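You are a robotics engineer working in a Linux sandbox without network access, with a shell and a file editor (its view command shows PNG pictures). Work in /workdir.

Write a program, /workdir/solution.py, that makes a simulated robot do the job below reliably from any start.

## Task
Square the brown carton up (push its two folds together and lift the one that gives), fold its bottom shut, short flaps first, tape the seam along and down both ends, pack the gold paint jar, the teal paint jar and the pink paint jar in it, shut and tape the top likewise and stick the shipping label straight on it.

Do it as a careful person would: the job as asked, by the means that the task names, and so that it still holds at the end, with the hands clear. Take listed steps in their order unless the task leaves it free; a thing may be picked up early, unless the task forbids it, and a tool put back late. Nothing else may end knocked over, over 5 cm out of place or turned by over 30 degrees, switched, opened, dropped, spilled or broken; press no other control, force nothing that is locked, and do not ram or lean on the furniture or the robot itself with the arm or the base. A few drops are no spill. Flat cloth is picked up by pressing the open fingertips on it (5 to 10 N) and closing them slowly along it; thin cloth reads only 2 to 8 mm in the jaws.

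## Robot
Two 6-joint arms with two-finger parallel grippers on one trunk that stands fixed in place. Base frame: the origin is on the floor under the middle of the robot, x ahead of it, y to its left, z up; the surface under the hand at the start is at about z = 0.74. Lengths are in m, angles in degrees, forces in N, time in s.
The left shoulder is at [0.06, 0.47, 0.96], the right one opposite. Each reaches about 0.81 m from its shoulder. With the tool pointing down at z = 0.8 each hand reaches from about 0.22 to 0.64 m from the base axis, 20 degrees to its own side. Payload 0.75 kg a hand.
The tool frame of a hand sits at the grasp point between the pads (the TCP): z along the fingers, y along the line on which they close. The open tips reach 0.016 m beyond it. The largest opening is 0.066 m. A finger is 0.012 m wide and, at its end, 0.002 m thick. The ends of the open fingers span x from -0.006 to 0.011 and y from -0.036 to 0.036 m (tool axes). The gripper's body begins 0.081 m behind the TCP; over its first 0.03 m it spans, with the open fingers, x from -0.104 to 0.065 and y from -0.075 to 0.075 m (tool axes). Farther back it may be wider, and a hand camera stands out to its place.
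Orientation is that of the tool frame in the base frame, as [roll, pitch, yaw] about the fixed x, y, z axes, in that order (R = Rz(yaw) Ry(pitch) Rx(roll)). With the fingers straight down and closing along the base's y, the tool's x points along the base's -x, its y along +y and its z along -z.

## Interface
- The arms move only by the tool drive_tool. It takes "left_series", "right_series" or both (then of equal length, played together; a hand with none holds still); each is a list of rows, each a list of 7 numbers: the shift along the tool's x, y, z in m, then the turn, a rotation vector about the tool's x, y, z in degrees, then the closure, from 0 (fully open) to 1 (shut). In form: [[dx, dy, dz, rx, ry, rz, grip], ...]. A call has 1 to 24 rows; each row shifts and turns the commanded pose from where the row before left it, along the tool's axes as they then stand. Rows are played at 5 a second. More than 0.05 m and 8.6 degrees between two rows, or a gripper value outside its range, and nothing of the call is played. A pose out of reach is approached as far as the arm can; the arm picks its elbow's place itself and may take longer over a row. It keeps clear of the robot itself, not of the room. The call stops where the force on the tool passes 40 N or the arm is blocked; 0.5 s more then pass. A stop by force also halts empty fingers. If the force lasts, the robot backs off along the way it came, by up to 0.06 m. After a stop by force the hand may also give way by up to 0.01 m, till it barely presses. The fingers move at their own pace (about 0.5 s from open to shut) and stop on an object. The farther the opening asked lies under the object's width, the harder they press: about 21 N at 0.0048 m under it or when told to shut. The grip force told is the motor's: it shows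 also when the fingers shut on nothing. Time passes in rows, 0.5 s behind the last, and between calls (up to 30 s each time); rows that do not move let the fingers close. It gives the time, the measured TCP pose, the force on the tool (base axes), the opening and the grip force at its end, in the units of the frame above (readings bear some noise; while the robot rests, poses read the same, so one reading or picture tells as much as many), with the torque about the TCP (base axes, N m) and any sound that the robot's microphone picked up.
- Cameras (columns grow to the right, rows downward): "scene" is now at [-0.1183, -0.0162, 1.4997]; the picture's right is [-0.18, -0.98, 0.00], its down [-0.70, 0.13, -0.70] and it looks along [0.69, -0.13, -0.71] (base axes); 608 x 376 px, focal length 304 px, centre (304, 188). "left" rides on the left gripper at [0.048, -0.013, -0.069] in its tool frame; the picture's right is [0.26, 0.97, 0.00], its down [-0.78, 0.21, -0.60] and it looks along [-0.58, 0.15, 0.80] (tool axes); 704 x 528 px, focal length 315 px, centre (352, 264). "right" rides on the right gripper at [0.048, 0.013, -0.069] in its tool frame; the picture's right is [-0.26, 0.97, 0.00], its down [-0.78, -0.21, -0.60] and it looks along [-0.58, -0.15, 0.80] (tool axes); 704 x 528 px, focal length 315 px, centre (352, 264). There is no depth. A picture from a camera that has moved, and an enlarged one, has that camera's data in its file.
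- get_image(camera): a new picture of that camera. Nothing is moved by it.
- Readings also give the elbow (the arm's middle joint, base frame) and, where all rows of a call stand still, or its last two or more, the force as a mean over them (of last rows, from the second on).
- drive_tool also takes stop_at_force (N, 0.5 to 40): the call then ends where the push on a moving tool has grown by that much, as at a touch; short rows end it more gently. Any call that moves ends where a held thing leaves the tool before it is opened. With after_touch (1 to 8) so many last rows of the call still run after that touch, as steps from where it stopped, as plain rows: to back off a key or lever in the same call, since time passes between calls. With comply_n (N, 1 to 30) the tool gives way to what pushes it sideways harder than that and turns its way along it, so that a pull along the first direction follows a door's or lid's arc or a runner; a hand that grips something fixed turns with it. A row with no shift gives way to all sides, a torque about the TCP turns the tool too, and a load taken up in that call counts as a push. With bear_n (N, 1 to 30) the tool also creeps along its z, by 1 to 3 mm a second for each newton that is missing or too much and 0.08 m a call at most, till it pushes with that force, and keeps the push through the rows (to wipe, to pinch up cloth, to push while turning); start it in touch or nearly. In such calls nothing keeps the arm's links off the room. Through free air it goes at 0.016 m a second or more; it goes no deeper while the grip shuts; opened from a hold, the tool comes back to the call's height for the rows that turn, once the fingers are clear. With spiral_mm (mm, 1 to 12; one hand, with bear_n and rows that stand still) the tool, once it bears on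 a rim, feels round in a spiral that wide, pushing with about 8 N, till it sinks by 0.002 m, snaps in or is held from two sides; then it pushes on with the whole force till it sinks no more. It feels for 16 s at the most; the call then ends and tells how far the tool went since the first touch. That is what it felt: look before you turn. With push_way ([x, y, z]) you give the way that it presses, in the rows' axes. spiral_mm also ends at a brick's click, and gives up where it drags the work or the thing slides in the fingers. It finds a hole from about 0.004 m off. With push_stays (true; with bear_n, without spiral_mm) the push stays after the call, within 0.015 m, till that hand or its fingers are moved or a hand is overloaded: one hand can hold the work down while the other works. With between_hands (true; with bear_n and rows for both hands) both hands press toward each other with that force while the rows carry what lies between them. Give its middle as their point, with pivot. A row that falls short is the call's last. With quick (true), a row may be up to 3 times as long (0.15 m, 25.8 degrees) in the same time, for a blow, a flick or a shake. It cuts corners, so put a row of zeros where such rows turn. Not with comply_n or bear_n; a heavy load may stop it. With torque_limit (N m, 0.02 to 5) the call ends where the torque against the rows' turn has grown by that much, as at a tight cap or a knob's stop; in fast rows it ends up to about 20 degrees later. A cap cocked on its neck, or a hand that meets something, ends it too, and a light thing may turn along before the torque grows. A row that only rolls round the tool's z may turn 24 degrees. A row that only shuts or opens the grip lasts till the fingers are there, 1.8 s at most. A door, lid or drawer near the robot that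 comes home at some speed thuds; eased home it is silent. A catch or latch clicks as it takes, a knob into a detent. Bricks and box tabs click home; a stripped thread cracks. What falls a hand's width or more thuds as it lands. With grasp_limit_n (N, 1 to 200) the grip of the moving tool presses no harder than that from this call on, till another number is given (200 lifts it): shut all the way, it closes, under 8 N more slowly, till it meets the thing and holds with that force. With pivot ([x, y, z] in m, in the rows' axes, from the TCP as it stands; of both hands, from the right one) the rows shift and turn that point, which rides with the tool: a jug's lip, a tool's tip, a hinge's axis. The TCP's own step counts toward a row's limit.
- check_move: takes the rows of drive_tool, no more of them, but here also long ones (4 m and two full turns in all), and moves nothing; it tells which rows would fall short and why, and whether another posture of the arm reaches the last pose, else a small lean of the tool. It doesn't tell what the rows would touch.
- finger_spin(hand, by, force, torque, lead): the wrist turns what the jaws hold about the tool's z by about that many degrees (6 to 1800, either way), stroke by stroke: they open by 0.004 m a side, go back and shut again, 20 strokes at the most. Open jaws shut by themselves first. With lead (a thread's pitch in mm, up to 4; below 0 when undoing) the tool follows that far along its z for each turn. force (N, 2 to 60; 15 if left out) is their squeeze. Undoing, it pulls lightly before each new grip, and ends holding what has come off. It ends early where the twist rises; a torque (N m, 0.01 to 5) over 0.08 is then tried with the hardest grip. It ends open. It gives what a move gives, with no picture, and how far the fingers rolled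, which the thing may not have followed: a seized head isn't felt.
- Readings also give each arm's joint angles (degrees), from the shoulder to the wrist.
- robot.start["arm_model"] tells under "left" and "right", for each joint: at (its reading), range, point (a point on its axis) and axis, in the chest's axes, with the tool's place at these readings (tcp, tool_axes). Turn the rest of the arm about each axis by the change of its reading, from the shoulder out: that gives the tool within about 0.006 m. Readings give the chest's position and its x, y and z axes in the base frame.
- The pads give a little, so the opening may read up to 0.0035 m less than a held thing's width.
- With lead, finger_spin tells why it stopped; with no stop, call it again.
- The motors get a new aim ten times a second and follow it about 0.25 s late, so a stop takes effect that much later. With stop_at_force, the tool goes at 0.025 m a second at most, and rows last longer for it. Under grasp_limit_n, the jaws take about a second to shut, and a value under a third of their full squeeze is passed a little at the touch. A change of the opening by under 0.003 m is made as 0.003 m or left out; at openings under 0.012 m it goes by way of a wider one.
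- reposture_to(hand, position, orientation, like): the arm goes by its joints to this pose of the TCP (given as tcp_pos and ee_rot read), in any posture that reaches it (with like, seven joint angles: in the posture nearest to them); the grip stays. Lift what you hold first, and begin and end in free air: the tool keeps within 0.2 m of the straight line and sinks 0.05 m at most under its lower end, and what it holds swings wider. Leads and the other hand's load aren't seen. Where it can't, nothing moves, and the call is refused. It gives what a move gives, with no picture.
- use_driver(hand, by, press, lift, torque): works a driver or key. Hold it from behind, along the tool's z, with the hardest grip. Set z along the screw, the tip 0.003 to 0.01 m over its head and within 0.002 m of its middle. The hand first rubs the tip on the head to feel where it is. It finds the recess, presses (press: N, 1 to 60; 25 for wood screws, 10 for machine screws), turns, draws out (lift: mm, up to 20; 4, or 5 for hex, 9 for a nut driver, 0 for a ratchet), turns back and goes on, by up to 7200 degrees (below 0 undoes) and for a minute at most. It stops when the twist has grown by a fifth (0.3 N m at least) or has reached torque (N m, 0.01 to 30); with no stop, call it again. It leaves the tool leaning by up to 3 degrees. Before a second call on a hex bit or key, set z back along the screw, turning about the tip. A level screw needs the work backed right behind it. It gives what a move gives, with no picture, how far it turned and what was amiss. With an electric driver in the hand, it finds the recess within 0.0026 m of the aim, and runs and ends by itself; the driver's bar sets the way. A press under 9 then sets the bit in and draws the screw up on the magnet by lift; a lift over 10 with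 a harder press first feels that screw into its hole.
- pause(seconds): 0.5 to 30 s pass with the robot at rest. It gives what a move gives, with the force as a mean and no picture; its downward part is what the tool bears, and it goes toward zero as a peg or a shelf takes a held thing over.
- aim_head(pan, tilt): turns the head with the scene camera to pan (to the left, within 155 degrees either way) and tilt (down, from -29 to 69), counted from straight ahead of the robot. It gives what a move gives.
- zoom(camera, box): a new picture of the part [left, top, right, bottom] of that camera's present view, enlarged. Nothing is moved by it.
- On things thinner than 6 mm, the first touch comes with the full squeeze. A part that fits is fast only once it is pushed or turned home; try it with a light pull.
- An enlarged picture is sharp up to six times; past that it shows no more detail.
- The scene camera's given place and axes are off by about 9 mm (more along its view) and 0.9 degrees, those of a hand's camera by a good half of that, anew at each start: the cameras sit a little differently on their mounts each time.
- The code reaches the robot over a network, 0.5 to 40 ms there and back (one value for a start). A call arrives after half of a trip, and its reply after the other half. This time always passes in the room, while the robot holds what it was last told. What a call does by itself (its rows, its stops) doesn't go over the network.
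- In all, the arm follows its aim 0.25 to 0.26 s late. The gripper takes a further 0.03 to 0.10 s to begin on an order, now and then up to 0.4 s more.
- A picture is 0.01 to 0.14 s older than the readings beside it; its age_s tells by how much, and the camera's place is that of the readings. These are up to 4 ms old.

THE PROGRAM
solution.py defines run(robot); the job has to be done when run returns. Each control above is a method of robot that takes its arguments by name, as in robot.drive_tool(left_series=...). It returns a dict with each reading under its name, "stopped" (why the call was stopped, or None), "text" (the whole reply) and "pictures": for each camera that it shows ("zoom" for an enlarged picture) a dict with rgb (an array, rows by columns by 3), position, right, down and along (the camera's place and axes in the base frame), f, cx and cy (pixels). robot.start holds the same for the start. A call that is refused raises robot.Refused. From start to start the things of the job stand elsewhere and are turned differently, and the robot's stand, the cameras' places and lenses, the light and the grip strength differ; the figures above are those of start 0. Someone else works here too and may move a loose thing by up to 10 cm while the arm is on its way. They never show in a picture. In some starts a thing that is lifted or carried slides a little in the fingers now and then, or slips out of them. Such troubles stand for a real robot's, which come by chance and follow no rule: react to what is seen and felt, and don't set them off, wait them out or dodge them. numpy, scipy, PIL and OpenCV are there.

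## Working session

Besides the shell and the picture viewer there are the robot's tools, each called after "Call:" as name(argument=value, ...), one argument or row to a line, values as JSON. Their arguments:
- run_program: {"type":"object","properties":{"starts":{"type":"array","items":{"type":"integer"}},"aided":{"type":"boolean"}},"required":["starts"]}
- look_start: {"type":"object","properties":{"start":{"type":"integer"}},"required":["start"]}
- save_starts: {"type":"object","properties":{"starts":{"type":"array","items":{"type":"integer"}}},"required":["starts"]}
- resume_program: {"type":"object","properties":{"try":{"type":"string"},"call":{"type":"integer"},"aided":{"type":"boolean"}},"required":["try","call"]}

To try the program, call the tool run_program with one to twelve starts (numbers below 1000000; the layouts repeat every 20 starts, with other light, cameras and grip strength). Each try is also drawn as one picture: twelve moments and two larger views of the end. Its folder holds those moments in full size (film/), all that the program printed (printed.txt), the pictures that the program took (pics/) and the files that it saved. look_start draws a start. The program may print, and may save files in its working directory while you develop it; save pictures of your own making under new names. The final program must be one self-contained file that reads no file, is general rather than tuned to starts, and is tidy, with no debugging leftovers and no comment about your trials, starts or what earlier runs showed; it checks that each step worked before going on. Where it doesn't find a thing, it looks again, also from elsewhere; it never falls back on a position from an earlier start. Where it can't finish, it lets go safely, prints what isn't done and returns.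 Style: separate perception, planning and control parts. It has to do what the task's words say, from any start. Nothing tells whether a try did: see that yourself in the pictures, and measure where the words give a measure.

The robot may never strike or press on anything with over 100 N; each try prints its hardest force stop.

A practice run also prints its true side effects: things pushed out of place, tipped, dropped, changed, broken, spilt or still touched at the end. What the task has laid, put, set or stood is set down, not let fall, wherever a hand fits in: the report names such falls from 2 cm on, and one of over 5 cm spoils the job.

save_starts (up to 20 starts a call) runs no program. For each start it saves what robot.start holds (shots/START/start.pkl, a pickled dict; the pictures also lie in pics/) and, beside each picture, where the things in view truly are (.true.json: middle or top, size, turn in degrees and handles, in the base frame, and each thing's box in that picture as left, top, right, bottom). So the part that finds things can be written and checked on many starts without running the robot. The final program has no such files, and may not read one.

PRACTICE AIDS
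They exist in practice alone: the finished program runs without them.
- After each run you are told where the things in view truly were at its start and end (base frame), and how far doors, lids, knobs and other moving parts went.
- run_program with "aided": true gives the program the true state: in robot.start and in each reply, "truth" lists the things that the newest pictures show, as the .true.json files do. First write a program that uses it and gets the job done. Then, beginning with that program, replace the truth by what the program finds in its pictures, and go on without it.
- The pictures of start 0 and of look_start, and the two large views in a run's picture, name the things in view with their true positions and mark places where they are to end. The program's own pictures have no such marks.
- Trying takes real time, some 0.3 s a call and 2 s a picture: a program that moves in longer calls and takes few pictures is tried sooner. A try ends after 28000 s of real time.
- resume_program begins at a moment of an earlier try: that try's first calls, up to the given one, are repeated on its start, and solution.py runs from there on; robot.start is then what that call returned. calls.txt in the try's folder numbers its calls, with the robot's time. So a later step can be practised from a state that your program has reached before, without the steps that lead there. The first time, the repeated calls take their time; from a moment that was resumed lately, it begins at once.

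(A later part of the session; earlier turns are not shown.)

```bash
cd /workdir && cat src/f_job.py
```

```text
# =====================================================================================================
# The job
# =====================================================================================================

ATTEMPTS = 3


def seen(thing, name):
    if thing is None:
        raise Trouble(f"the {name} is not to be seen")
    return thing


def require(condition, complaint):
    if not condition:
        raise Trouble(complaint)


class Job:
    """Each step begins and ends with the arms parked, looks before it acts and checks what came of it."""

    def __init__(self, robot):
        self.arms, self.eyes = Arms(robot), Eyes(robot)
        self.carton = Carton(0.35, -0.1, roll=LYING, skew=FLAT_SKEW)
        self.jars, self.packed = {}, []
        self.gun = self.gun_home = self.label = self.overview = self.bend = None
        self.furniture, self.table_edge, self.along = [], 0.0, 0.0

    def steps(self):
        return [("look over the table", self.survey),
                *((f"move the {colour} jar aside", self.clear_jar, colour) for colour in JARS),
                ("slide the flat carton within reach", self.slide_flat),
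                ("open the carton", self.open_carton),
                ("stand the carton up", self.stand_up),
                ("square the carton", self.set_square),
                ("fold the bottom's short flaps", self.fold_shorts),
                ("shut and tape the bottom", self.shut_and_tape),
                ("tip the carton on its side", self.tip_over),
                ("tip the carton on its bottom", self.tip_over),
                *((f"pack the {colour} jar", self.pack_jar, colour) for colour in JARS),
                ("set the carton for taping", self.set_square),
                ("fold the top's short flaps", self.fold_shorts),
                ("shut and tape the top", self.shut_and_tape),
                ("stick the label on", self.stick_label)]

    # ----- looking ------------------------------------------------------------------------------------

    def room(self, *more):
        jars = [part for colour, jar in self.jars.items() if colour not in self.packed for part in placed(jar, JAR)]
        shape = self.furniture + placed(self.label, FEEDER) + placed(self.gun, GUN) + jars + list(more)
        return Room(shape, self.table_edge)

    def see_carton(self, free_skew=False):
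        found = self.eyes.find(lambda view: find_carton(view, self.carton, free_skew), 0.27, self.carton.p)
        self.carton = seen(found, "carton")
        return self.carton

    def carton_stayed(self):
        """With the hands over it."""
        view = self.eyes.close_up(self.carton.p, 0.27)
        now, _ = fit_carton(view, view.evidence("brown"), self.carton)
        require(norm(now.p - self.carton.p) < 0.015 and abs(now.heading - self.carton.heading) < 6, "the carton was moved")

    def see_jar(self, colour):
        near = self.jars[colour].p if colour in self.jars else None
        self.jars[colour] = seen(self.eyes.find(lambda view: find_jar(view, colour), 0.16, near), f"{colour} jar")
        return self.jars[colour].p

    def see_gun(self):
        self.gun = seen(self.eyes.find(find_gun, 0.25, self.gun and self.gun.p), "tape gun")
        return self.gun

    def see_label(self):
        found = self.eyes.find(lambda view: find_label(view, FEEDER_TOP), 0.14, self.label and self.label.p)
        self.label = seen(found, "label")
        return self.label

    def survey(self):
        self.arms.park()
        ahead = self.eyes.calibrate()
        self.overview = self.eyes.wide(30, 55)
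        self.table_edge = find_table_edge(ahead)
        leaflet = find_leaflet(ahead)
        self.furniture = cloths(self.overview) + (placed(leaflet, LEAFLET_BULK) if leaflet else [])
        for colour in JARS:
            if (jar := find_jar(ahead, colour)) is not None:
                self.jars[colour] = jar
        self.label, self.gun = find_label(ahead, FEEDER_TOP), find_gun(ahead)
        self.see_label()
        self.gun_home = self.see_gun()

    # ----- the jars -----------------------------------------------------------------------------------

    def take_jar(self, colour, grip, later):
        """Takes the jar by its lid; grip gives the hand's pose at a height above it."""
        self.arms.approach(OPEN, left=[grip(0.1), grip(0), *later])
        self.arms.move(left=grip(0.04))
        self.arms.settle("left")
        jar = find_jar(self.eyes.from_hand("left"), colour)
        require(jar is not None and norm(jar.p - self.jars[colour].p) < 0.03, "the jar was moved")
        self.arms.move(left=[grip(0), SHUT, SHUT], step=0.015)
        self.holds_jar()

    def holds_jar(self):
        require(abs(self.arms.opening("left") - 0.045) < 0.007, "the jar is not in the hand")

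    def clear_jar(self, colour):
        foot = self.see_jar(colour)
        if foot[1] > 0.3:
            return
        spot = seen(plan_parking(self.room(), lambda point: bare_table(self.overview, point), foot), "free place for a jar")
        tilt = tilt_for("left", foot, spot)

        def grip(place, up):
            return jar_grip(place, bearing("left", place), tilt, up)

        self.take_jar(colour, lambda up: grip(foot, up), [grip(spot, 0)])
        self.arms.move(left=[grip(foot, 0.085), grip(spot, 0.085), grip(spot, 0.02)])
        self.holds_jar()
        self.jars[colour] = Pose(spot)
        self.arms.move(left=[grip(spot, -0.003), OPEN, OPEN, grip(spot, 0.05)], step=0.01)
        self.arms.park("left")

    def pack_jar(self, colour):
        carton, foot, berth = self.see_carton(), self.see_jar(colour), BERTHS[len(self.packed)]
        entry, end = berth[:2]
        azimuth = plan_jar_azimuth(self.room(), carton, berth, foot)

        def grip(up):
            return jar_grip(foot, azimuth, berth[3], up)

        way = [grip(0.19), in_berth(carton, berth, entry, 0.19)]
        self.take_jar(colour, grip, way)
        self.arms.move(left=way)
        self.arms.settle("left")
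        self.holds_jar()
        self.carton_stayed()
        self.arms.move(left=in_berth(carton, berth, entry, 0.035), step=0.02)
        self.arms.move(left=[in_berth(carton, berth, spot, 0.011) for spot in (entry, end)], step=0.006)
        self.arms.move(left=[in_berth(carton, berth, end, -0.002), closure(0.058)], step=0.004)
        self.arms.move(left=[in_berth(carton, berth, spot, up) for spot, up in ((end, 0.036), (entry, 0.056), (entry, 0.16))],
                       step=0.015)
        self.packed.append(colour)
        self.arms.park("left")

    # ----- squaring the carton up ---------------------------------------------------------------------

    def clamp_folds(self, floor, tilts):
        """Puts the shut fingers against both folds. Gives, for each hand, the carton's floor as that hand feels it."""
        arms = self.arms

        def beside(z, floors):
            return both(lambda hand: beside_fold(floors[hand], hand, 0.018, z[hand] if isinstance(z, dict) else z, tilts[hand]))

        floors = both(lambda hand: floor)
        arms.approach(SHUT, **both(lambda hand: [beside(z, floors)[hand] for z in (0.07, 0)]))
        self.carton_stayed()
        arms.move(**beside(0.022, floors))
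        arms.settle(*HANDS)
        arms.move(**beside(0.012, floors))
        arms.feel(0.035, left=-UP, right=-UP)
        floors = both(lambda hand: floor.shifted(0, 0, arms.tip(hand)[2] - TABLE))
        arms.move(**beside({"left": 0.0005, "right": 0.0065}, floors), step=0.005)
        arms.feel(0.04, together=True, **both(lambda hand: -SIDE[hand] * floor.R[:, 1]))
        return both(lambda hand: floors[hand] @ Pose(
            (0, (floor.inverse() @ arms.tip(hand))[1] - fold_y(hand) - SIDE[hand] * 0.0013, 0)))

    def slide_flat(self):
        flat, room = self.see_carton(), self.room()
        goal, self.along = plan_opening(room, flat)
        if goal is flat:
            return
        tilts, along = plan_sliding(room, flat, goal)
        self.clamp_folds(flat.floor @ Pose((along, 0, 0)), tilts)
        held = both(lambda hand: flat.floor.inverse() @ self.arms.want(hand).shifted(0, 0, 0.001))
        self.carton = goal
        self.arms.move(**both(lambda hand: [step.floor @ held[hand] for step in turning(flat, goal)]), step=0.012, swing=3)
        self.arms.move(**both(lambda hand: [goal.floor @ held[hand].shifted(0, SIDE[hand] * 0.02, up) for up in (0, 0.04)]))
        self.arms.park()

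    def prise(self, floor, height, force):
        """Pushes the right fold at that height and lifts it. Gives the height and the push with which it gave, or None."""
        arms, z, push = self.arms, height, 0.01

        def span():
            return norm(arms.tip("left") - arms.tip("right"))

        for _ in range(4):
            arms.move(right=[on_arc(floor, 0, y, z=z + up) for y, up in ((-0.012, 0.004), (-0.012, 0), (0.006, 0))], step=0.005)
            miss = (floor.inverse() @ arms.tip("right"))[2] - height
            if abs(miss) < 0.0005:
                break
            z -= 0.7 * miss
        while True:
            arms.move(right=on_arc(floor, 0, push, z=z + 0.015), step=0.004)
            missing = force + arms.force("right") @ floor.R[:, 1]
            if missing < 2 or push > 0.04:
                break
            push += np.clip(missing / 2000, 0.002, 0.006)
        flat = span()
        arms.move(right=[on_arc(floor, 14, push - 0.001, z=z), on_arc(floor, 23, push - 0.006, z=z)], step=0.008)
        if flat - span() > 0.003:
            return z, push
        arms.move(right=[on_arc(floor, 14, push - 0.006, z=z), on_arc(floor, 4, 0.004, z=z)], step=0.008)
        return None

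    def open_carton(self):
        arms, flat = self.arms, self.see_carton()
        floors = self.clamp_folds(flat.floor @ Pose((self.along, 0, 0)), FOLD_TILT)
        arms.move(left=beside_fold(floors["left"], "left", 0, -0.0005))
        tries = (self.prise(floors["right"], height, force) for height, force in
                 ((0.007, 22), (0.0083, 22), (0.0058, 22), (0.0075, 28), (0.009, 28), (0.006, 28)))
        z, push = seen(next(filter(None, tries), None), "fold that gives")

        def right(*points):
            return [on_arc(floors["right"], *point, z=z) for point in points]

        def left(*points):
            return [raising(floors["left"], *point) for point in points]

        arms.move(right=right((32, push / 2), (45, 0.007), (58, 0.005, 0.002), (66, 0.003, 0.003), (80, 0.002, 0.003)), step=0.008)
        arms.move(left=left((80, 0.015), (80, 0.035), (80, 0.06)), step=0.006)
        arms.move(left=left((92, 0.06), (104, 0.06), (115, 0.06), (104, 0.045), (92, 0.02), (80, 0)),
                  right=right(*((angle, 0.002, 0.004) for angle in (92, 104, 115, 104, 92, 80))), step=0.008)
        arms.move(right=right((66, 0.002, 0.003), (58, 0, 0.002), (50, -0.004), (50, -0.03)), step=0.008)
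        arms.move(left=beside_fold(floors["left"], "left", 0.025, 0.02))
        arms.park()
        self.carton = flat.skewed(LEANING_SKEW)
        require(abs(self.see_carton(free_skew=True).skew) < 50, "the carton fell flat again")

    def stand_up(self):
        arms, lying = self.arms, self.see_carton(free_skew=True)
        standing, slant = plan_standing(self.room(), lying)
        way_to, way_round = standing_up(lying, standing, slant)
        arms.approach(OPEN, left=way_to + way_round)
        arms.move(left=way_to[1])
        arms.settle("left")
        self.carton_stayed()
        arms.move(left=[way_to[2], SHUT, SHUT], step=0.01)
        arms.move(left=way_round, step=0.012, swing=5)
        arms.feel(0.05, left=-UP)
        arms.move(left=[OPEN, OPEN, arms.want("left").shifted(0, 0, 0.055)], step=0.012)
        arms.park("left")
        self.carton = standing
        self.see_carton(free_skew=True)

    def set_square(self):
        """Holds the standing carton by its short flaps, bends out what skew it has and carries it to where it is taped."""
        arms, is_tube = self.arms, self.carton.other_flaps == FLAPS_OPEN
        carton = self.see_carton(free_skew=is_tube)
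        room = self.room()
        goal = plan_taping(room, carton.but(skew=0.0))
        way = turning(carton, goal, 4)
        if abs(carton.skew) > 4:
            self.bend = OVERBENT_SKEW if self.bend is None else self.bend - carton.skew / 1.35
            overbent = plan_overbending(room, carton, self.bend)
            way = turning(carton, overbent) + turning(overbent, goal)

        def held(hand):
            return [by_short_flap(step, hand, 10).shifted(0, 0, 0.004) for step in way] + [by_short_flap(goal, hand, 7)]

        arms.approach(OPEN, **both(lambda hand: [by_short_flap(carton, hand, 7, 0.06, 10), *held(hand)]))
        arms.move(**both(lambda hand: by_short_flap(carton, hand, 7, 0.045, 10)))
        arms.settle(*HANDS)
        self.carton_stayed()
        arms.move(**both(lambda hand: [by_short_flap(carton, hand, 7, 0, 10), SHUT, SHUT]), step=0.01)
        arms.move(**both(held), step=0.012, swing=4)
        arms.move(**both(lambda hand: [OPEN, OPEN, by_short_flap(goal, hand, 7, 0.06, 10)]), step=0.012)
        arms.park()
        self.carton = goal
        require(abs(self.see_carton(free_skew=is_tube).skew) < 5, "the carton is not square")

    def tip_over(self):
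        """A quarter turn between the open fingertips."""
        arms, first = self.arms, self.see_carton()
        last = plan_hug(self.room(), first)

        def at(carton, gaps, lift=0.0):
            return both(lambda hand: hug(carton, hand, first, last, gaps[hand] if isinstance(gaps, dict) else gaps, lift))

        arms.approach(OPEN, **both(lambda hand: [at(first, 0.04, 0.08)[hand], *(at(step, 0)[hand] for step in turning(first, last))]))
        arms.move(**at(first, 0.04))
        arms.move(**at(first, 0.018))
        arms.settle(*HANDS)
        self.carton_stayed()
        inward = both(lambda hand: SIDE[hand] * first.pose.R[:, 0])
        arms.feel(0.04, together=True, **inward)
        gaps = both(lambda hand: (at(first, 0)[hand].p - arms.pose(hand).p) @ inward[hand] - 0.008)
        way = [at(first, gaps)] + [at(step, gaps, 0.022) for step in turning(first, last)] + [at(last, gaps, 0.006)]
        arms.move(**both(lambda hand: [step[hand] for step in way]), step=0.012, swing=5)
        arms.move(**at(last, 0.04, 0.006), step=0.008)
        arms.move(**at(last, 0.05, 0.1))
        arms.park()
        self.carton = last
        self.see_carton()

    # ----- shutting and taping ------------------------------------------------------------------------

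    def fold_shorts(self):
        """Pushes both short flaps in, then breaks their creases by pinching each against its wall."""
        arms, carton = self.arms, self.see_carton()
        arms.approach(closure(0.05), **both(lambda hand: [push_short(carton, hand, -30, 0.07, 0.04), push_short(carton, hand, 95)]))
        arms.move(**both(lambda hand: push_short(carton, hand, -25, 0.06)))
        arms.settle(*HANDS)
        self.carton_stayed()
        arms.move(**both(lambda hand: [push_short(carton, hand, angle) for angle in (-5, 15, 30, 45, 60, 75, 90, 97, 80, 60, 40)]
                         + [push_short(carton, hand, 20, 0.06, 0.05)]), step=0.008)
        arms.park()
        self.carton = carton.but(flaps=(55, 0))
        carton = self.see_carton()

        def astride(*points):
            return both(lambda hand: [crimp(carton, hand, *point) if isinstance(point, tuple) else point for point in points])

        arms.approach(OPEN, **astride((-0.014, 0.075), (0, -0.025)))
        arms.move(**astride((-0.014, 0.055)))
        arms.settle(*HANDS)
        arms.move(**astride((-0.016, -0.025), closure(0.04), (-0.008, -0.025), closure(0.025), (-0.004, -0.025), SHUT, SHUT), step=0.008)
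        pinched = all(0.004 < arms.opening(hand) < 0.011 for hand in HANDS)
        arms.move(**astride(closure(0.03), (-0.01, -0.025), OPEN, (-0.016, -0.025), (-0.016, 0.09)), step=0.008)
        arms.park()
        self.carton = carton.but(flaps=SHORTS_IN)
        require(pinched, "a short flap was not pinched")

    def fold_longs(self, carton):
        """Both hands fold the long flaps down; the left one then holds both, its jaws astride the seam."""
        arms = self.arms

        def left(angle):
            return push_long(carton, "left", angle).shifted(carton.rim.R @ (0, -0.008 * cos(angle), -0.005 * sin(angle)))

        arms.approach(SHUT, **both(lambda hand: [push_long(carton, hand, -30, 0.07, 0.03), push_long(carton, hand, 90)]))
        arms.move(**both(lambda hand: push_long(carton, hand, -24, 0.055)))
        arms.settle(*HANDS)
        self.carton_stayed()
        angles = range(0, 91, 15)
        arms.move(left=[*map(left, angles), push_long(carton, "left", 90, up=-0.008)],
                  right=[*(push_long(carton, "right", angle) for angle in angles), push_long(carton, "right", 90, up=-0.012)],
                  step=0.006)
        arms.move(left=[closure(0.02), on_seam(carton, 0.018, -0.004), closure(0.04), on_seam(carton, 0.008, -0.004),
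                        closure(0.05), on_seam(carton, 0, -0.004), on_seam(carton, 0, -0.013)], step=0.006)
        arms.move(right=[push_long(carton, "right", *point) for point in ((90, None, 0.01), (30, 0.07, 0.03), (0, 0.1, 0.06))])
        arms.park("right")

    def take_gun(self):
        arms = self.arms
        down, rise, spin = gun_pickup(self.see_gun())
        arms.approach(OPEN, right=[down[0].shifted(0, 0, 0.04), *down, *rise])
        arms.move(right=down[0].toward(down[1], 0.15))
        arms.settle("right")
        arms.move(right=[down[1], SHUT, SHUT], step=0.015)
        arms.move(right=rise, step=0.015)
        arms.move(right=spin, step=0.025, swing=7)
        self.holds_gun()

    def holds_gun(self):
        require(0.017 < self.arms.opening("right") < 0.028, "the tape gun is not in the hand")

    def return_gun(self):
        arms = self.arms
        down, rise, spin = gun_pickup(self.gun_home)
        way = spin[::-1] + [rise[-1], down[1].shifted(0, 0, 0.07)]
        arms.glide(right=[posture_for("right", way + [down[1]])])
        arms.move(right=way[1:], step=0.025, swing=7)
        arms.move(right=down[1].shifted(0, 0, 0.002), step=0.008)
        arms.move(right=[OPEN, OPEN, down[0], down[0].shifted(0, 0, 0.05)], step=0.015)
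        self.gun = self.gun_home

    def lay_tape(self, carton):
        arms = self.arms

        def roll(*points, step=0.005):
            """Tells whether the tape was heard to come off the roll."""
            heard = len(arms.sounds)
            arms.move(right=[roller_at(carton, *point) @ WORKING_GRIP for point in points], step=step, swing=3)
            return "rip" in arms.sounds[heard:]

        arms.glide(right=[posture_for("right", [roller_at(carton, *point) @ WORKING_GRIP for point in TAPE_ROUTE])])
        arms.settle("right")
        roll((0.15, -0.025, -25), step=0.02)
        along = next((u for u in (0.125, 0.116, 0.11, 0.104, 0.098, 0.092, 0.086) if roll((u, -0.025, -25))), None)
        require(along is not None, "the tape did not stick to the far wall")
        roll((along, 0.008, -25))
        roll((0.125, 0.01, -25), (0.125, 0.035, -20), (0.112, 0.035, -5), (0.108, 0.035, 8), step=0.01)
        roll((0.106, 0.025, 8), (0.106, -0.004, 8), (0.045, -0.004, 8))
        arms.move(left=[arms.want("left").shifted(0, 0, 0.03), SHUT, beside_seam(carton, -0.04, 0.08, 0.04),
                        beside_seam(carton, 0, 0.08, 0.025)], step=0.015)
        roll((-0.03, -0.004, 8))
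        arms.move(left=[beside_seam(carton, 0, 0.05, z) for z in (0.02, -0.01)], step=0.006)
        roll((-0.095, -0.004, 8))
        roll((-0.1, 0.025, 8), (-0.12, 0.028, 25), (-0.138, 0.025, 50), (-0.135, 0.015, 68), (-0.125, -0.004, 68), step=0.008)
        presses = [(u, z, lean, (lean - 70) * 0.002) for u, z, lean in
                   ((-0.105, 0, 70), (-0.095, 0.006, 72), (-0.085, 0.012, 74), (-0.075, 0.018, 76), (-0.068, 0.022, 77))]
        press = next(filter(roll, presses), presses[-1])
        roll((press[0], press[1] - 0.02, *press[2:]))
        roll((-0.13, 0, 68), (-0.15, 0.04, 40), (-0.16, 0.06, 15), step=0.01)
        roll((-0.1, 0.1, 0), (0.06, 0.12, -10), step=0.02)
        arms.move(left=beside_seam(carton, 0, 0.06, 0.03))

    def shut_and_tape(self):
        carton = self.see_carton()
        self.fold_longs(carton)
        self.carton = carton = carton.but(flaps=FLAPS_SHUT)
        self.take_gun()
        self.lay_tape(carton)
        self.arms.park("left")
        self.return_gun()
        self.arms.park("right")
        carton = self.see_carton()
        if carton.other_flaps == FLAPS_OPEN:
            self.carton = lying_after(carton)

    # ----- the label ----------------------------------------------------------------------------------

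    def stick_label(self):
        arms, carton, label = self.arms, self.see_carton(), self.see_label()
        (tilt, azimuth), _ = plan_label(Room(self.furniture + [carton.shape.reshape(-1, 3)], self.table_edge), label)
        place = label_place(carton)

        def grip(frame, lean=tilt, **offsets):
            return label_grip(frame, lean, azimuth=azimuth, **offsets)

        arms.approach(closure(0.035), left=[grip(label, back=0.06, up=0.05), grip(label), grip(label, along=-0.11, up=0.05)])
        arms.move(left=grip(label, back=0.04))
        arms.settle("left")
        arms.move(left=[grip(label), SHUT, SHUT], step=0.008)
        arms.move(left=[grip(label, along=-back, up=up) for back, up in
                        ((0, 0.008), (0.01, 0.015), (0.03, 0.02), (0.06, 0.03), (0.11, 0.05))], step=0.005)
        laying = [grip(place, 20 - 80 * up, along=along, up=up) for along, up in
                  ((0.015, 0.09), (0.014, 0.06), (0.012, 0.05), (0.008, 0.04), (0.004, 0.028), (0.001, 0.015), (0, 0.005))]
        arms.move(left=arms.want("left").shifted(0, 0, 0.06))
        arms.glide(left=[posture_for("left", laying)])
        arms.settle("left")
        arms.move(left=laying[1:], step=0.005)
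        arms.approach(SHUT, right=[on_label(place, 0.035, 0, 0.05)])
        arms.move(right=on_label(place, 0.035, 0, 0.015))
        arms.move(right=on_label(place, 0.035, 0, -0.006), step=0.005)
        arms.move(left=[closure(0.012), grip(place, 20, along=-0.012, up=0.008), grip(place, 20, along=-0.04, up=0.012)], step=0.005)
        arms.move(left=grip(place, 20, along=-0.08, up=0.05))
        arms.park("left")
        for spot in ((0, 0), (-0.04, 0)):
            arms.move(right=[arms.want("right").shifted(0, 0, 0.02), on_label(place, *spot, 0.014), on_label(place, *spot, -0.006)], step=0.008)
        arms.move(right=arms.want("right").shifted(0, 0, 0.04))
        arms.park("right")

    # ----- the whole ----------------------------------------------------------------------------------

    def let_go(self):
        self.arms.move(left=[OPEN, OPEN], right=[OPEN, OPEN])
        self.arms.move(**both(lambda hand: self.arms.want(hand) @ Pose((0, 0, -0.04))))
        self.arms.park()

    def attempt(self, name, step, *arguments):
        for _ in range(ATTEMPTS):
            try:
                step(*arguments)
                return True
            except Trouble as trouble:
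                print(f"Trying to {name}: {trouble}.")
                self.let_go()
        return False


def run(robot):
    job = Job(robot)
    steps = job.steps()
    while steps and job.attempt(*steps[0]):
        del steps[0]
    print("Not done: " + ", ".join(name for name, *_ in steps) + "." if steps else "The carton is packed, taped and labelled.")
```

```bash
cd /workdir && cat src/c_percept.py && cat src/z_dev.py && cat tools/l.sh
```

```text
# =====================================================================================================
# Perception
# =====================================================================================================

# hue, its tolerance, and the ranges of saturation and of brightness; the table is grey with brightness 1
COLOURS = {
    "card": (31, 13, (0.22, 0.61), (0.15, 9)),
    "tape": (30, 6.5, (0.6, 9), (0.25, 9)),
    "brown": (31, 13, (0.22, 9), (0.15, 9)),
    "gold": (43, 6.5, (0.5, 9), (0.5, 9)),
    "teal": (177, 20, (0.4, 9), (0.3, 9)),
    "pink": (331, 16, (0.42, 9), (0.4, 9)),
    "red": (3, 13, (0.42, 9), (0.3, 9)),
    "vivid": (0, 999, (0.33, 9), (0.25, 9)),
    "white": (0, 999, (-9, 0.15), (1.25, 9)),
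    "grey": (0, 999, (-9, 0.13), (0.68, 1.3)),
    "dark": (0, 999, (-9, 0.28), (-9, 0.6)),
}


def ramp(excess, width):
    return np.clip(0.5 + excess / width, 0, 1)


class View:
    """A picture with the camera that took it."""

    def __init__(self, picture, mount=Pose((0, 0, 0)), grey=128.0):
        self.picture = picture
        self.pose = Pose(picture["position"], np.column_stack([picture[k] for k in ("right", "down", "along")])) @ mount
        self.focal, self.centre = picture["f"], vec(picture["cx"], picture["cy"]) - 0.5
        self.size = vec(*picture["rgb"].shape[1::-1])
        self.grey, self.hsv = grey, None

    def pixels(self, points):
        seen = (np.asarray(points) - self.pose.p) @ self.pose.R
        return self.centre + self.focal * seen[..., :2] / np.maximum(seen[..., 2:], 1e-3)

    def on_level(self, pixels, z):
        """Where the rays through the pixels meet a level."""
        flat = (np.asarray(pixels, float) - self.centre) / self.focal
        rays = np.concatenate([flat, np.ones_like(flat[..., :1])], -1) @ self.pose.R.T
        return self.pose.p + rays * (z - self.pose.p[2]) / rays[..., 2:]

    def scale(self, point):
        """Pixels to a metre at a point."""
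        return self.focal / ((np.asarray(point) - self.pose.p) @ self.pose.R[:, 2])

    def colour(self, name):
        """From 0 to 1 for each pixel."""
        if self.hsv is None:
            balanced = cv2.GaussianBlur(np.float32(self.picture["rgb"] / self.grey), (0, 0), 0.7)
            self.hsv = cv2.split(cv2.cvtColor(balanced, cv2.COLOR_RGB2HSV))
        hue, tolerance, *ranges = COLOURS[name]
        match = ramp(tolerance - np.abs(wrap(self.hsv[0] - hue)), 4)
        for channel, (low, high) in zip(self.hsv[1:], ranges):
            match = match * ramp(np.minimum(channel - low, high - channel), 0.1)
        return np.float32(match)

    def mask(self, shape):
        mask = np.zeros(self.picture["rgb"].shape[:2], np.uint8)
        for part in shape:
            corners = np.int32(np.clip(self.pixels(part), -9000, 9000) * 16)
            cv2.fillConvexPoly(mask, cv2.convexHull(corners), 1, cv2.LINE_8, 4)
        return mask

    def at(self, image, points, outside=0.0):
        """The values of an image of this view at points of the room."""
        return sample(image, self.pixels(points), outside)

    def evidence(self, name):
        """1 where a thing of that colour is, -1 where it is not, 0 where an arm may hide it."""
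        return (2 * self.colour(name) - 1) * (1 - self.colour("dark"))


def sample(image, pixels, outside=0.0):
    return ndimage.map_coordinates(image, [pixels[..., 1], pixels[..., 0]], order=1, cval=outside)


def covered(view, evidence, shape):
    mask = view.mask(shape)
    return cv2.mean(evidence, mask)[0] * cv2.countNonZero(mask)


def climb(score, guess, steps, halvings=5):
    """Pattern search for the numbers with the highest score."""
    best, steps = vec(*guess), vec(*steps)
    top = score(best)
    ways = list(np.eye(len(best)))
    ways += [a + sign * b for k, a in enumerate(ways) for b in ways[:k] for sign in (1, -1)]
    for _ in range(halvings + 1):
        for _ in range(12):
            before = top
            for way in ways:
                for sign in (1, -1):
                    while (tried := score(best + sign * way * steps)) > top:
                        best, top = best + sign * way * steps, tried
            if top == before:
                break
        steps = steps / 2
    return best, top


def filled(view, name, shape):
    """The share of a shape's unhidden part that has the colour."""
    mask = view.mask(shape)
    return cv2.mean(view.colour(name), mask)[0] / max(1e-3, cv2.mean(1 - view.colour("dark") * (1 - view.colour(name)), mask)[0])


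# ----- the scene camera's mount and colours -----------------------------------------------------------

def plate_edges():
    """Points on the rear and side edges of the robot's own base plate, and the ways out from them."""
    rear = [((PLATE_REAR, y, PLATE_TOP), (-1, 0, 0)) for y in np.linspace(-0.585, 0.585, 70)]
    sides = [((x, s * PLATE_SIDE, PLATE_TOP), (0, s, 0)) for x in np.linspace(-0.23, -0.08, 25) for s in (1, -1)]
    return (np.array(column, float) for column in zip(*rear, *sides))


def edges_seen(view, reach):
    """The plate's edge points that show as a step from dark to bright, with their pixels and normals."""
    points, ways = plate_edges()
    pixels = view.pixels(points)
    along = view.pixels(points + 0.001 * np.cross(UP, ways)) - pixels
    along /= np.linalg.norm(along, axis=1, keepdims=True) + 1e-9
    normal = along[:, ::-1] * (-1, 1)
    offsets = np.arange(-reach, reach + 0.1, 0.25)
    across = pixels[:, None] + offsets[:, None] * normal[:, None]
    bright = np.float32(view.picture["rgb"].max(2))
    profile = np.mean([sample(bright, across + k * along[:, None], np.nan) for k in (-1, 0, 1)], 0)
    slope = ndimage.gaussian_filter1d(profile, 3, axis=1, order=1, mode="nearest")
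    found = []
    for k in np.flatnonzero(np.isfinite(profile).all(1)):
        peak = slope[k].argmax()
        if 8 <= peak < len(offsets) - 8 and profile[k, peak + 8] > 1.4 * profile[k, peak - 8]:
            before, top, after = slope[k, peak - 1:peak + 2]
            offset = offsets[peak] + 0.125 * (before - after) / (before - 2 * top + after - 1e-9)
            found.append((*points[k], *(pixels[k] + offset * normal[k]), *normal[k]))
    return np.reshape(found, (-1, 7))


def mount_from(pictures):
    """How the scene camera truly sits on its mount, from pictures of the base plate."""
    usual = vec(0.006, 0.006, 0.009, 0.6, 0.6, 0.6)
    numbers = np.zeros(6)

    def mount(x):
        return Pose(x[:3], turn(x[3:]))

    for reach in (16, 7, 4):
        seen = [edges_seen(View(picture, mount(numbers)), reach * picture["f"] / 250) for picture in pictures]

        def misses(x):
            gaps = [np.sum((View(picture, mount(x)).pixels(rows[:, :3]) - rows[:, 3:5]) * rows[:, 5:], 1)
                    for picture, rows in zip(pictures, seen)]
            return np.concatenate([*gaps, 0.25 * x / usual])

        numbers = optimize.least_squares(misses, numbers, loss="cauchy", f_scale=reach / 10, x_scale=usual).x
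    return mount(numbers)


def table_grey(view):
    """The colour of the bare table in this camera."""
    points = block(np.linspace(0.32, 0.6, 15), np.linspace(-0.3, 0.7, 40), (TABLE,))
    colours = np.stack([view.at(np.float32(channel), points) for channel in cv2.split(view.picture["rgb"])], -1)
    return np.median(colours[(colours.min(1) > 0.75 * colours.max(1)) & (colours.max(1) > 0.8 * np.median(colours))], 0)


# ----- the things -------------------------------------------------------------------------------------

def blobs(view, mask, z, least):
    """The middles, on a level, of the patches of at least that area (m2) over the table; the largest first."""
    _, _, stats, middles = cv2.connectedComponentsWithStats(np.uint8(mask > 0.5))
    found = [(area / view.scale(point) ** 2, point)
             for area, point in zip(stats[1:, cv2.CC_STAT_AREA], view.on_level(middles[1:], z))]
    return [point for area, point in sorted(found, key=lambda blob: -blob[0])
            if area > least and 0.17 < point[0] < 0.8 and abs(point[1]) < 0.9]


def find_jar(view, colour, foot=TABLE):
    """The foot of the upright jar of that colour, or None. Its label is left out, and its colour must end with it."""
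    match, evidence = view.colour(colour), view.evidence(colour)
    top, around = [cylinder(0, 0, 0.023, (0.044, JAR_HEIGHT))], [cylinder(0, 0, 0.035, (-0.004, 0.072))]

    def quality(x):
        jar = Pose((*x, foot))
        inside, ring = view.mask(placed(jar, top)), view.mask(placed(jar, around)) & ~view.mask(placed(jar, JAR))
        return cv2.mean(evidence, inside)[0] - 1.5 * cv2.mean(match, ring)[0]

    fits = [climb(quality, point[:2], (0.008, 0.008), 4) for point in blobs(view, match, foot + 0.05, 0.0005)[:4]]
    place, best = max(fits, key=lambda result: result[1], default=(None, 0))
    return Pose((*place, foot)) if best > 0.45 else None


def fit_on_table(view, layers, starts, height=0.0, steps=(0.016, 0.016, 8)):
    """The place and yaw at which the shapes of the layers, each with its evidence, fit best."""
    def score(x):
        return sum(covered(view, evidence, placed(on_table(*x, height), shape)) for evidence, shape in layers)

    rough = max((climb(score, start, steps, 1) for start in starts), key=lambda result: result[1])[0]
    return on_table(*climb(score, rough, np.divide(steps, 4), 3)[0], height)


def find_gun(view):
    """The frame of the tape gun as it lies, or None."""
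    rolls = blobs(view, view.colour("tape"), TABLE + 0.04, 0.002)
    starts = [(*(roll - rz(yaw) @ (-0.11, 0.058, 0))[:2], yaw) for roll in rolls[:3] for yaw in (-30, 10, 50)]
    if not starts:
        return None
    body = np.maximum(view.evidence("tape"), view.evidence("red"))
    gun = fit_on_table(view, [(view.evidence("red"), GUN_RED), (body, GUN_ROLL)], starts, GUN_AXIS_HEIGHT)
    return gun if filled(view, "red", placed(gun, GUN_RED)) > 0.7 else None


def fit_carton(view, evidence, guess, free_skew=False, reach=0.016):
    """The carton that covers the evidence best near a guess, and its score in m2."""
    def carton(x):
        return guess.but(x=x[0], y=x[1], heading=x[2], skew=x[3] if free_skew else guess.skew)

    count = 4 if free_skew else 3
    smooth = cv2.GaussianBlur(evidence, (0, 0), 0.0015 * view.scale(guess.pose.p))
    best, score = climb(lambda x: covered(view, smooth, carton(x).shape), (*guess.place, guess.skew)[:count],
                        (reach, reach, 6, 6)[:count], 4)
    return carton(best), score / view.scale(guess.pose.p) ** 2


def find_carton(view, guess, free_skew=False):
    """The carton, in about the state of the guess, near the guess or at any patch of card; or None."""
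    evidence = view.evidence("brown")
    elsewhere = (guess.but(x=x, y=y) for x, y, _ in blobs(view, view.colour("card"), guess.p[2], 0.015)[:3])
    for start in (guess, *elsewhere):
        carton, _ = fit_carton(view, evidence, start, free_skew)
        around = view.mask(carton.p + 1.2 * (carton.shape - carton.p)) - view.mask(carton.shape)
        if filled(view, "brown", carton.shape) > 0.85 and cv2.mean(view.colour("card"), around)[0] < 0.35:
            return carton
    return None


def bare_table(view, spot):
    return filled(view, "grey", [cylinder(spot[0], spot[1], 0.05, (TABLE,))])


def cloths(view):
    """The rough bulk of each brightly coloured thing on the table."""
    vivid = np.uint8(view.colour("vivid") * (1 - view.colour("brown")) > 0.5)
    shape = []
    for outline in cv2.findContours(vivid, cv2.RETR_EXTERNAL, cv2.CHAIN_APPROX_SIMPLE)[0]:
        points = view.on_level(cv2.convexHull(outline)[:, 0], TABLE + 0.02)
        middle = points.mean(0)
        if cv2.contourArea(outline) > 0.007 * view.scale(middle) ** 2 and 0.2 < middle[0] < 0.8:
            shape.append(points + 0.03 * UP)
    return shape


def paper(view):
    """White paper, its print included."""
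    size = 2 * int(0.006 * view.scale((0.5, 0, TABLE))) + 1
    closed = cv2.morphologyEx(np.uint8(view.colour("white") > 0.5), cv2.MORPH_CLOSE, np.ones((size, size)))
    return np.maximum(view.colour("white"), np.float32(cv2.erode(np.uint8(ndimage.binary_fill_holes(closed)), None)))


def find_label(view, z, yaws=(-25, 0, 25), near=None):
    """The frame of the label where it lies level, x along it, or None."""
    sheet = paper(view)
    best, found = 0.6, None
    for middle in blobs(view, sheet, z, 0.003)[:5]:
        if near is not None and norm(middle[:2] - near[:2]) > 0.12:
            continue
        label = fit_on_table(view, [(2 * sheet - 1, LABEL)], [(*middle[:2], yaw) for yaw in yaws], z - TABLE, (0.008, 0.008, 8))
        inside = view.mask(placed(label, LABEL))
        ring = view.mask(placed(label, [LABEL[0] * 1.3])) - inside
        quality = cv2.mean(sheet, inside)[0] - cv2.mean(sheet, ring)[0]
        if quality > best:
            best, found = quality, label
    return found


def find_leaflet(view):
    """The middle of the foot of the leaflet that stands behind the work, x toward its back, or None."""
    sheet = paper(view)
    middles = blobs(view, sheet, TABLE + 0.13, 0.03)
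    starts = [(middle[0] - 0.067, middle[1], 0) for middle in middles if abs(middle[1]) < 0.5]
    return fit_on_table(view, [(2 * sheet - 1, LEAFLET)], starts) if starts else None


def find_table_edge(view):
    """How far ahead the table begins."""
    xs = np.arange(0.2, 0.36, 0.004)
    top = np.maximum(view.colour("grey"), view.colour("white"))
    bare = np.array([np.quantile(view.at(top, block((x,), np.linspace(-0.45, 0.45, 60), (TABLE,))), 0.8) for x in xs])
    return xs[np.flatnonzero(np.r_[True, bare[1:] < 0.7])[-1]]


class Eyes:
    """Takes the pictures."""

    HEAD, NECK = vec(-0.207, 0, 1.49), 0.083
    SECTORS = ((0, 52), (-30, 52), (30, 52))

    def __init__(self, robot):
        self.robot, self.mount, self.grey, self.last = robot, Pose((0, 0, 0)), 128.0, None

    def picture(self, camera):
        return self.robot.get_image(camera=camera)["pictures"][camera]

    def wide(self, pan, tilt):
        self.robot.aim_head(pan=pan, tilt=tilt)
        self.last = View(self.picture("scene"), self.mount, self.grey)
        return self.last

    def calibrate(self):
        self.mount = mount_from([self.wide(pan, 66).picture for pan in (-130, -70, 70, 130)])
        self.grey = table_grey(self.wide(*self.SECTORS[0]))
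        return View(self.last.picture, self.mount, self.grey)

    def close_up(self, point, radius):
        """An enlarged view of what lies within the radius of the point."""
        way = point - self.HEAD
        out = norm(way[:2]) - self.NECK
        self.robot.aim_head(pan=float(atan(way[1], way[0])), tilt=float(min(69, atan(-way[2], out))))
        middle = self.last.size / 2
        half = middle * min(1, radius * self.last.focal / np.hypot(out, way[2]) / middle[1])
        box = [int(round(edge)) for edge in (*(middle - half), *(middle + half))]
        return View(self.robot.zoom(camera="scene", box=box)["pictures"]["zoom"], self.mount, self.grey)

    def from_hand(self, hand):
        picture = self.picture(hand)
        return View(picture, grey=table_grey(View(picture)))

    def find(self, finder, radius, near=None):
        """What the finder makes of a close look: near a point first, then wherever a wide look shows the thing."""
        found = None if near is None else finder(self.close_up(near, radius))
        if found is not None and norm((found.p - near)[:2]) < radius / 3:
            return found
        for sector in self.SECTORS:
            found = found or finder(self.wide(*sector))
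            if found is not None and (found := finder(self.close_up(found.p, radius))) is not None:
                return found
        return None

# ---------------- development harness (not part of the final program) ----------------
import pickle, os, sys, time, traceback, dataclasses
np.set_printoptions(precision=4, suppress=True, linewidth=250)
_LOG = open('log.txt', 'w')
def log(*a): print(*a, file=_LOG, flush=True)
def mm(v): return '[' + ' '.join(str(int(round(x * 1000))) for x in np.ravel(v)) + ']'
def ii(v): return '[' + ' '.join(str(int(round(x))) for x in np.ravel(v)) + ']'
def true_carton(T, top=False):
    """pose in the program's convention, skew, flap angles"""
    T = {n[13:]: t for n, t in T.items() if n.startswith('brown carton') and 'inside' not in n}
    if len(T) < 4: return None
    th = [t['now'] if n != 'back wall' else 180 - t['now'] for n, t in T.items() if n.endswith('wall')]; th = th[0] if th else 90
    s = .15 * vec(-cos(th), sin(th), 0); n = vec(sin(th), cos(th), 0); h = .00175
    mid = {'front': -s / 2 - (0, h, 0), 'back': s / 2 + (0, h, 0), 'left': vec(.11, 0, 0) + h * n, 'right': vec(-.11, 0, 0) - h * n}; a = []; b = []
    for name, t in T.items():
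        w = name.split()
        if not w: a.append(mid['front']); b.append(t['centre'])
        elif w[-1] == 'wall': a.append(mid[w[0]]); b.append(t['centre'])
        elif w[-1] == 'flap': a.append(mid[w[0]] + vec(0, 0, (.048 if w[0] in ('front', 'back') else .044) * (1 if w[1] == 'top' else -1))); b.append(t['pivot'])
    a, b = np.array(a), np.array(b); R = Rotation.align_vectors(b - b.mean(0), a - a.mean(0))[0].as_matrix()
    K = Pose(b.mean(0) - R @ a.mean(0), R @ np.diag((-1, -1, 1) if top else (-1, 1, -1)))
    return K, (th - 90 if top else 90 - th), {''.join(w[0] for w in n.split()): t['now'] for n, t in T.items() if n.endswith('flap')}
def heading_roll(K):
    heading = atan(K.R[1, 0], K.R[0, 0]) + 90; z = rz(-heading) @ K.R[:, 2]
    return wrap(heading), wrap(atan(z[0], z[2]) + 90) - 90, np.degrees(np.arcsin(K.R[2, 0]))
class Spy:
    def __init__(s, robot):
        s._r = robot; s.start = robot.start; s.Refused = robot.Refused; s.n = 0; s.T = {}; s.fresh = {}; s.job = None; s.hist = {}; s.upd(robot.start); s.last = ''
    def upd(s, r):
        if r.get('truth'): s.fresh = {t['name']: t for t in r['truth']}; s.T.update(s.fresh); s.hist[s.n] = s.fresh
    def top(s): return s.job.carton.other_flaps != FLAPS_OPEN
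    def carton(s):
        t = true_carton(s.fresh, s.top())
        if not t: return ''
        K, skew, fl = t
        return f"C{mm(K.p)} hrt{ii(heading_roll(K))} sk{skew:.0f} " + ' '.join(f'{k}={v:.0f}' for k, v in sorted(fl.items()) if abs(v) > 2.5)
    def where(s):
        f = sys._getframe(2); out = []
        while f:
            if isinstance(f.f_locals.get('self'), Job) and f.f_code.co_name not in ('attempt', '<lambda>', '<genexpr>'): out.append(f'{f.f_code.co_name}:{f.f_lineno}')
            f = f.f_back
        return out[0] if out else ''
    def __getattr__(s, name):
        def f(**kw):
            try: r = getattr(s._r, name)(**kw)
            except s.Refused as e: s.n += 1; log(f'#{s.n} !! REFUSED', name, e); raise
            s.n += 1; s.upd(r); line = f"#{s.n} {s.where()}"
            if name == 'drive_tool':
                for h in HANDS:
                    if h + '_series' in kw:
                        p = np.array(r[h + '_tcp_pos']); w = s.job.arms.want(h); R = Rotation.from_euler('xyz', r[h + '_ee_rot'], degrees=True).as_matrix(); rot = turn_of(R @ w.R.T)
                        line += f" |{h[0]} p{mm(p)} e{mm(p - w.p)}" + (f" r{ii(rot)}" if norm(rot) > 2.5 else '') + f" F{ii(r[h + '_ft_force'])} w{r[h + '_width'] * 1000:.1f}"
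                c = s.carton()
                log(line, '|| ' + c if c != s.last else '', s.extra()); s.last = c
            elif name in ('zoom', 'get_image'): log(line, name, kw.get('camera'))
            extra = [l for l in r['text'].split('\n') if 'heard' in l or 'out of reach' in l or 'would meet' in l]
            if r.get('stopped') or extra: log(f'#{s.n} !!', r.get('stopped') or '', ' '.join(extra)[:260])
            return r
        return f
    def roller(s):
        g = s.fresh.get('red tape gun')
        if not g or g['centre'][2] < .8 or not g.get('handles'): return None
        Gm = s.job.arms.pose('right') @ WORKING_GRIP.inverse(); I = Gm.inverse(); a, b = I @ g['centre'], I @ g['handles'][0]; e = a - b
        R = ry(atan(-e[2], e[0])) @ rz(atan(e[1], norm(e[::2])) - 10); return Gm @ Pose((a + b) / 2 - R @ (-.188, .042, 0), R)
    def extra(s):
        G = s.roller() if s.job.arms.opening('right') > .015 and s.where().startswith(('roll', 'lay_tape')) else None
        if G:
            G = s.job.carton.rim.inverse() @ G if not (t := true_carton(s.fresh, s.top())) else (t[0] @ Pose((0, 0, .048))).inverse() @ G; n = G.R[:, 0]
            return f"roller{mm(G.p)} lean{atan(n[0], -n[2]):.0f} side{atan(n[1], norm(n[::2])):.0f}"
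        if 'jar' in s.where() and (t := true_carton(s.fresh, s.top())) and s.top():
            return ' '.join(f"{c}{mm(t[0].inverse() @ j['centre'])}t{j['tilt']}" for c in JARS if (j := s.fresh.get(c + ' paint jar')) and norm((t[0].inverse() @ j['centre'])[:2]) < .12)
        return ''
def encode(o):
    if isinstance(o, Pose): return ('@Pose', o.p, o.R)
    if isinstance(o, Carton): return ('@Carton', dataclasses.astuple(o))
    if isinstance(o, (View, Arm, Arms, Eyes)): return ('@' + type(o).__name__, encode({k: (None if k == 'hsv' else v) for k, v in vars(o).items() if k not in ('robot', 'reading')}))
    if isinstance(o, dict): return {k: encode(v) for k, v in o.items()}
    if isinstance(o, list): return [encode(v) for v in o]
    return o
def decode(o):
    if isinstance(o, tuple) and o and isinstance(o[0], str) and o[0][0] == '@':
        if o[0] == '@Pose': return Pose(*o[1:])
        if o[0] == '@Carton': return Carton(*o[1])
        x = object.__new__(globals()[o[0][1:]]); vars(x).update(decode(o[1])); return x
    if isinstance(o, dict): return {k: decode(v) for k, v in o.items()}
    if isinstance(o, list): return [decode(v) for v in o]
    return o
def spied(name, after):
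    old = getattr(Job, name)
    def new(job, *a, **k):
        r = old(job, *a, **k); after(job, job.arms.robot, r, *a); return r
    setattr(Job, name, new)
def _carton(job, spy, r, *a):
    t = true_carton(spy.fresh, spy.top()); c = job.carton
    log('>> saw carton', mm((c.x, c.y)), f'h{c.heading:.1f} roll{c.roll:.0f} sk{c.skew:.1f}', *(('ERR', mm(c.p - t[0].p), f'h{wrap(c.heading - heading_roll(t[0])[0]):.1f} sk{c.skew - t[1]:.1f}', '||', spy.carton()) if t else ()))
def _jar(job, spy, r, colour):
    t = spy.fresh.get(colour + ' paint jar'); log('>> saw', colour, mm(r[:2]), *(('ERR', mm((r - t['centre'])[:2]), 'tilt', t['tilt']) if t else ()))
def _gun(job, spy, r):
    t = spy.fresh.get('red tape gun'); G = t and Pose(t['centre'], rz(t['yaw'])) @ Pose((.1415, -.0505, 0))
    log('>> saw gun', mm(r.p[:2]), f'{r.yaw:.0f}', *(('ERR at grip', mm(G.inverse() @ (r @ TAKING_GRIP.p) - TAKING_GRIP.p), f'{r.yaw - G.yaw:.1f}') if t else ()))
def _label(job, spy, r):
    t = spy.fresh.get('shipping label'); log('>> saw label', mm(r.p[:2]), f'{r.yaw:.0f}', *(('ERR', mm(r.p - t['centre']), f"{wrap(r.yaw - t['yaw'] - 90, 180):.1f}") if t else ()))
for _n, _f in (('see_carton', _carton), ('see_jar', _jar), ('see_gun', _gun), ('see_label', _label)): spied(_n, _f)
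def _plan(name):
    old = globals()[name]
    def new(*a, **k):
        t = time.time(); r = old(*a, **k)
        f = lambda x: f'C{mm((x.x, x.y))}h{x.heading:.0f}' if isinstance(x, Carton) else np.round(x, 3).tolist() if isinstance(x, (float, np.ndarray)) else x
        log('>>', name, *map(f, r if isinstance(r, tuple) else [r]), f'strain {_STRAIN[0]:.2f} ({time.time() - t:.0f}s)'); return r
    globals()[name] = new
_STRAIN = [0]; _easiest = easiest
def easiest(strain, *a):
    x = _easiest(strain, *a); _STRAIN[0] = strain(x); return x
for _n in [n for n in globals() if n.startswith('plan_')]: _plan(_n)
def run(robot):
    spy = Spy(robot); job = spy.job = Job(spy); first = 0; t0 = time.time()
    if RESUME:
        d = pickle.load(open(RESUME, 'rb')); vars(job).update(decode(d['job'])); spy.n = d['n']; first = d['index']; spy.T = {**d['T'], **spy.T}
        job.arms.robot = job.eyes.robot = spy; job.arms.reading = robot.start
    steps = job.steps()
    global print
    print = lambda *a, **k: __builtins__['print'](*a, **k) if k else (log('>> SAYS', *a), sys.stdout.write(' '.join(map(str, a)) + '\n'))
    try:
        for index in range(first, min(len(steps), STOP + 1) + 1):
            pickle.dump(dict(job=encode(vars(job)), n=spy.n, index=index, T=spy.T), open(f'st_{index}.pkl', 'wb'))
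            if index == min(len(steps), STOP + 1): log(f'=== {index} END (after call {spy.n}, t={job.arms.reading["time_s"]}, real {time.time() - t0:.0f})'); break
            log(f'=== {index} {steps[index][0]} (after call {spy.n}, t={job.arms.reading["time_s"]}, real {time.time() - t0:.0f})')
            if not job.attempt(*steps[index]): log('=== GAVE UP'); break
    except Exception: log('=== CRASH', traceback.format_exc()); sys.stdout.write(traceback.format_exc()[-600:])
    pickle.dump(spy.hist, open('truth.pkl', 'wb'))
    if BLIND_END: robot.aim_head(pan=0, tilt=-29); robot.get_image(camera='scene')
#!/bin/bash
# l.sh run [step regexp] [grep] : condensed log
cd /workdir; R=$(ls -d runs/$1* | head -1)
awk -v s="^=== (${2:-[0-9]+}) " '/^===/{on=($0~s)||/END|GAVE|CRASH/} on' $R/log.txt | grep -vE "zoom|get_image" | grep -E "${3:-.}" | sed -E 's/ +$//; s/ +/ /g; s/ w(66.0|65.5|0.0)//g' | cut -c1-${W:-230}
```

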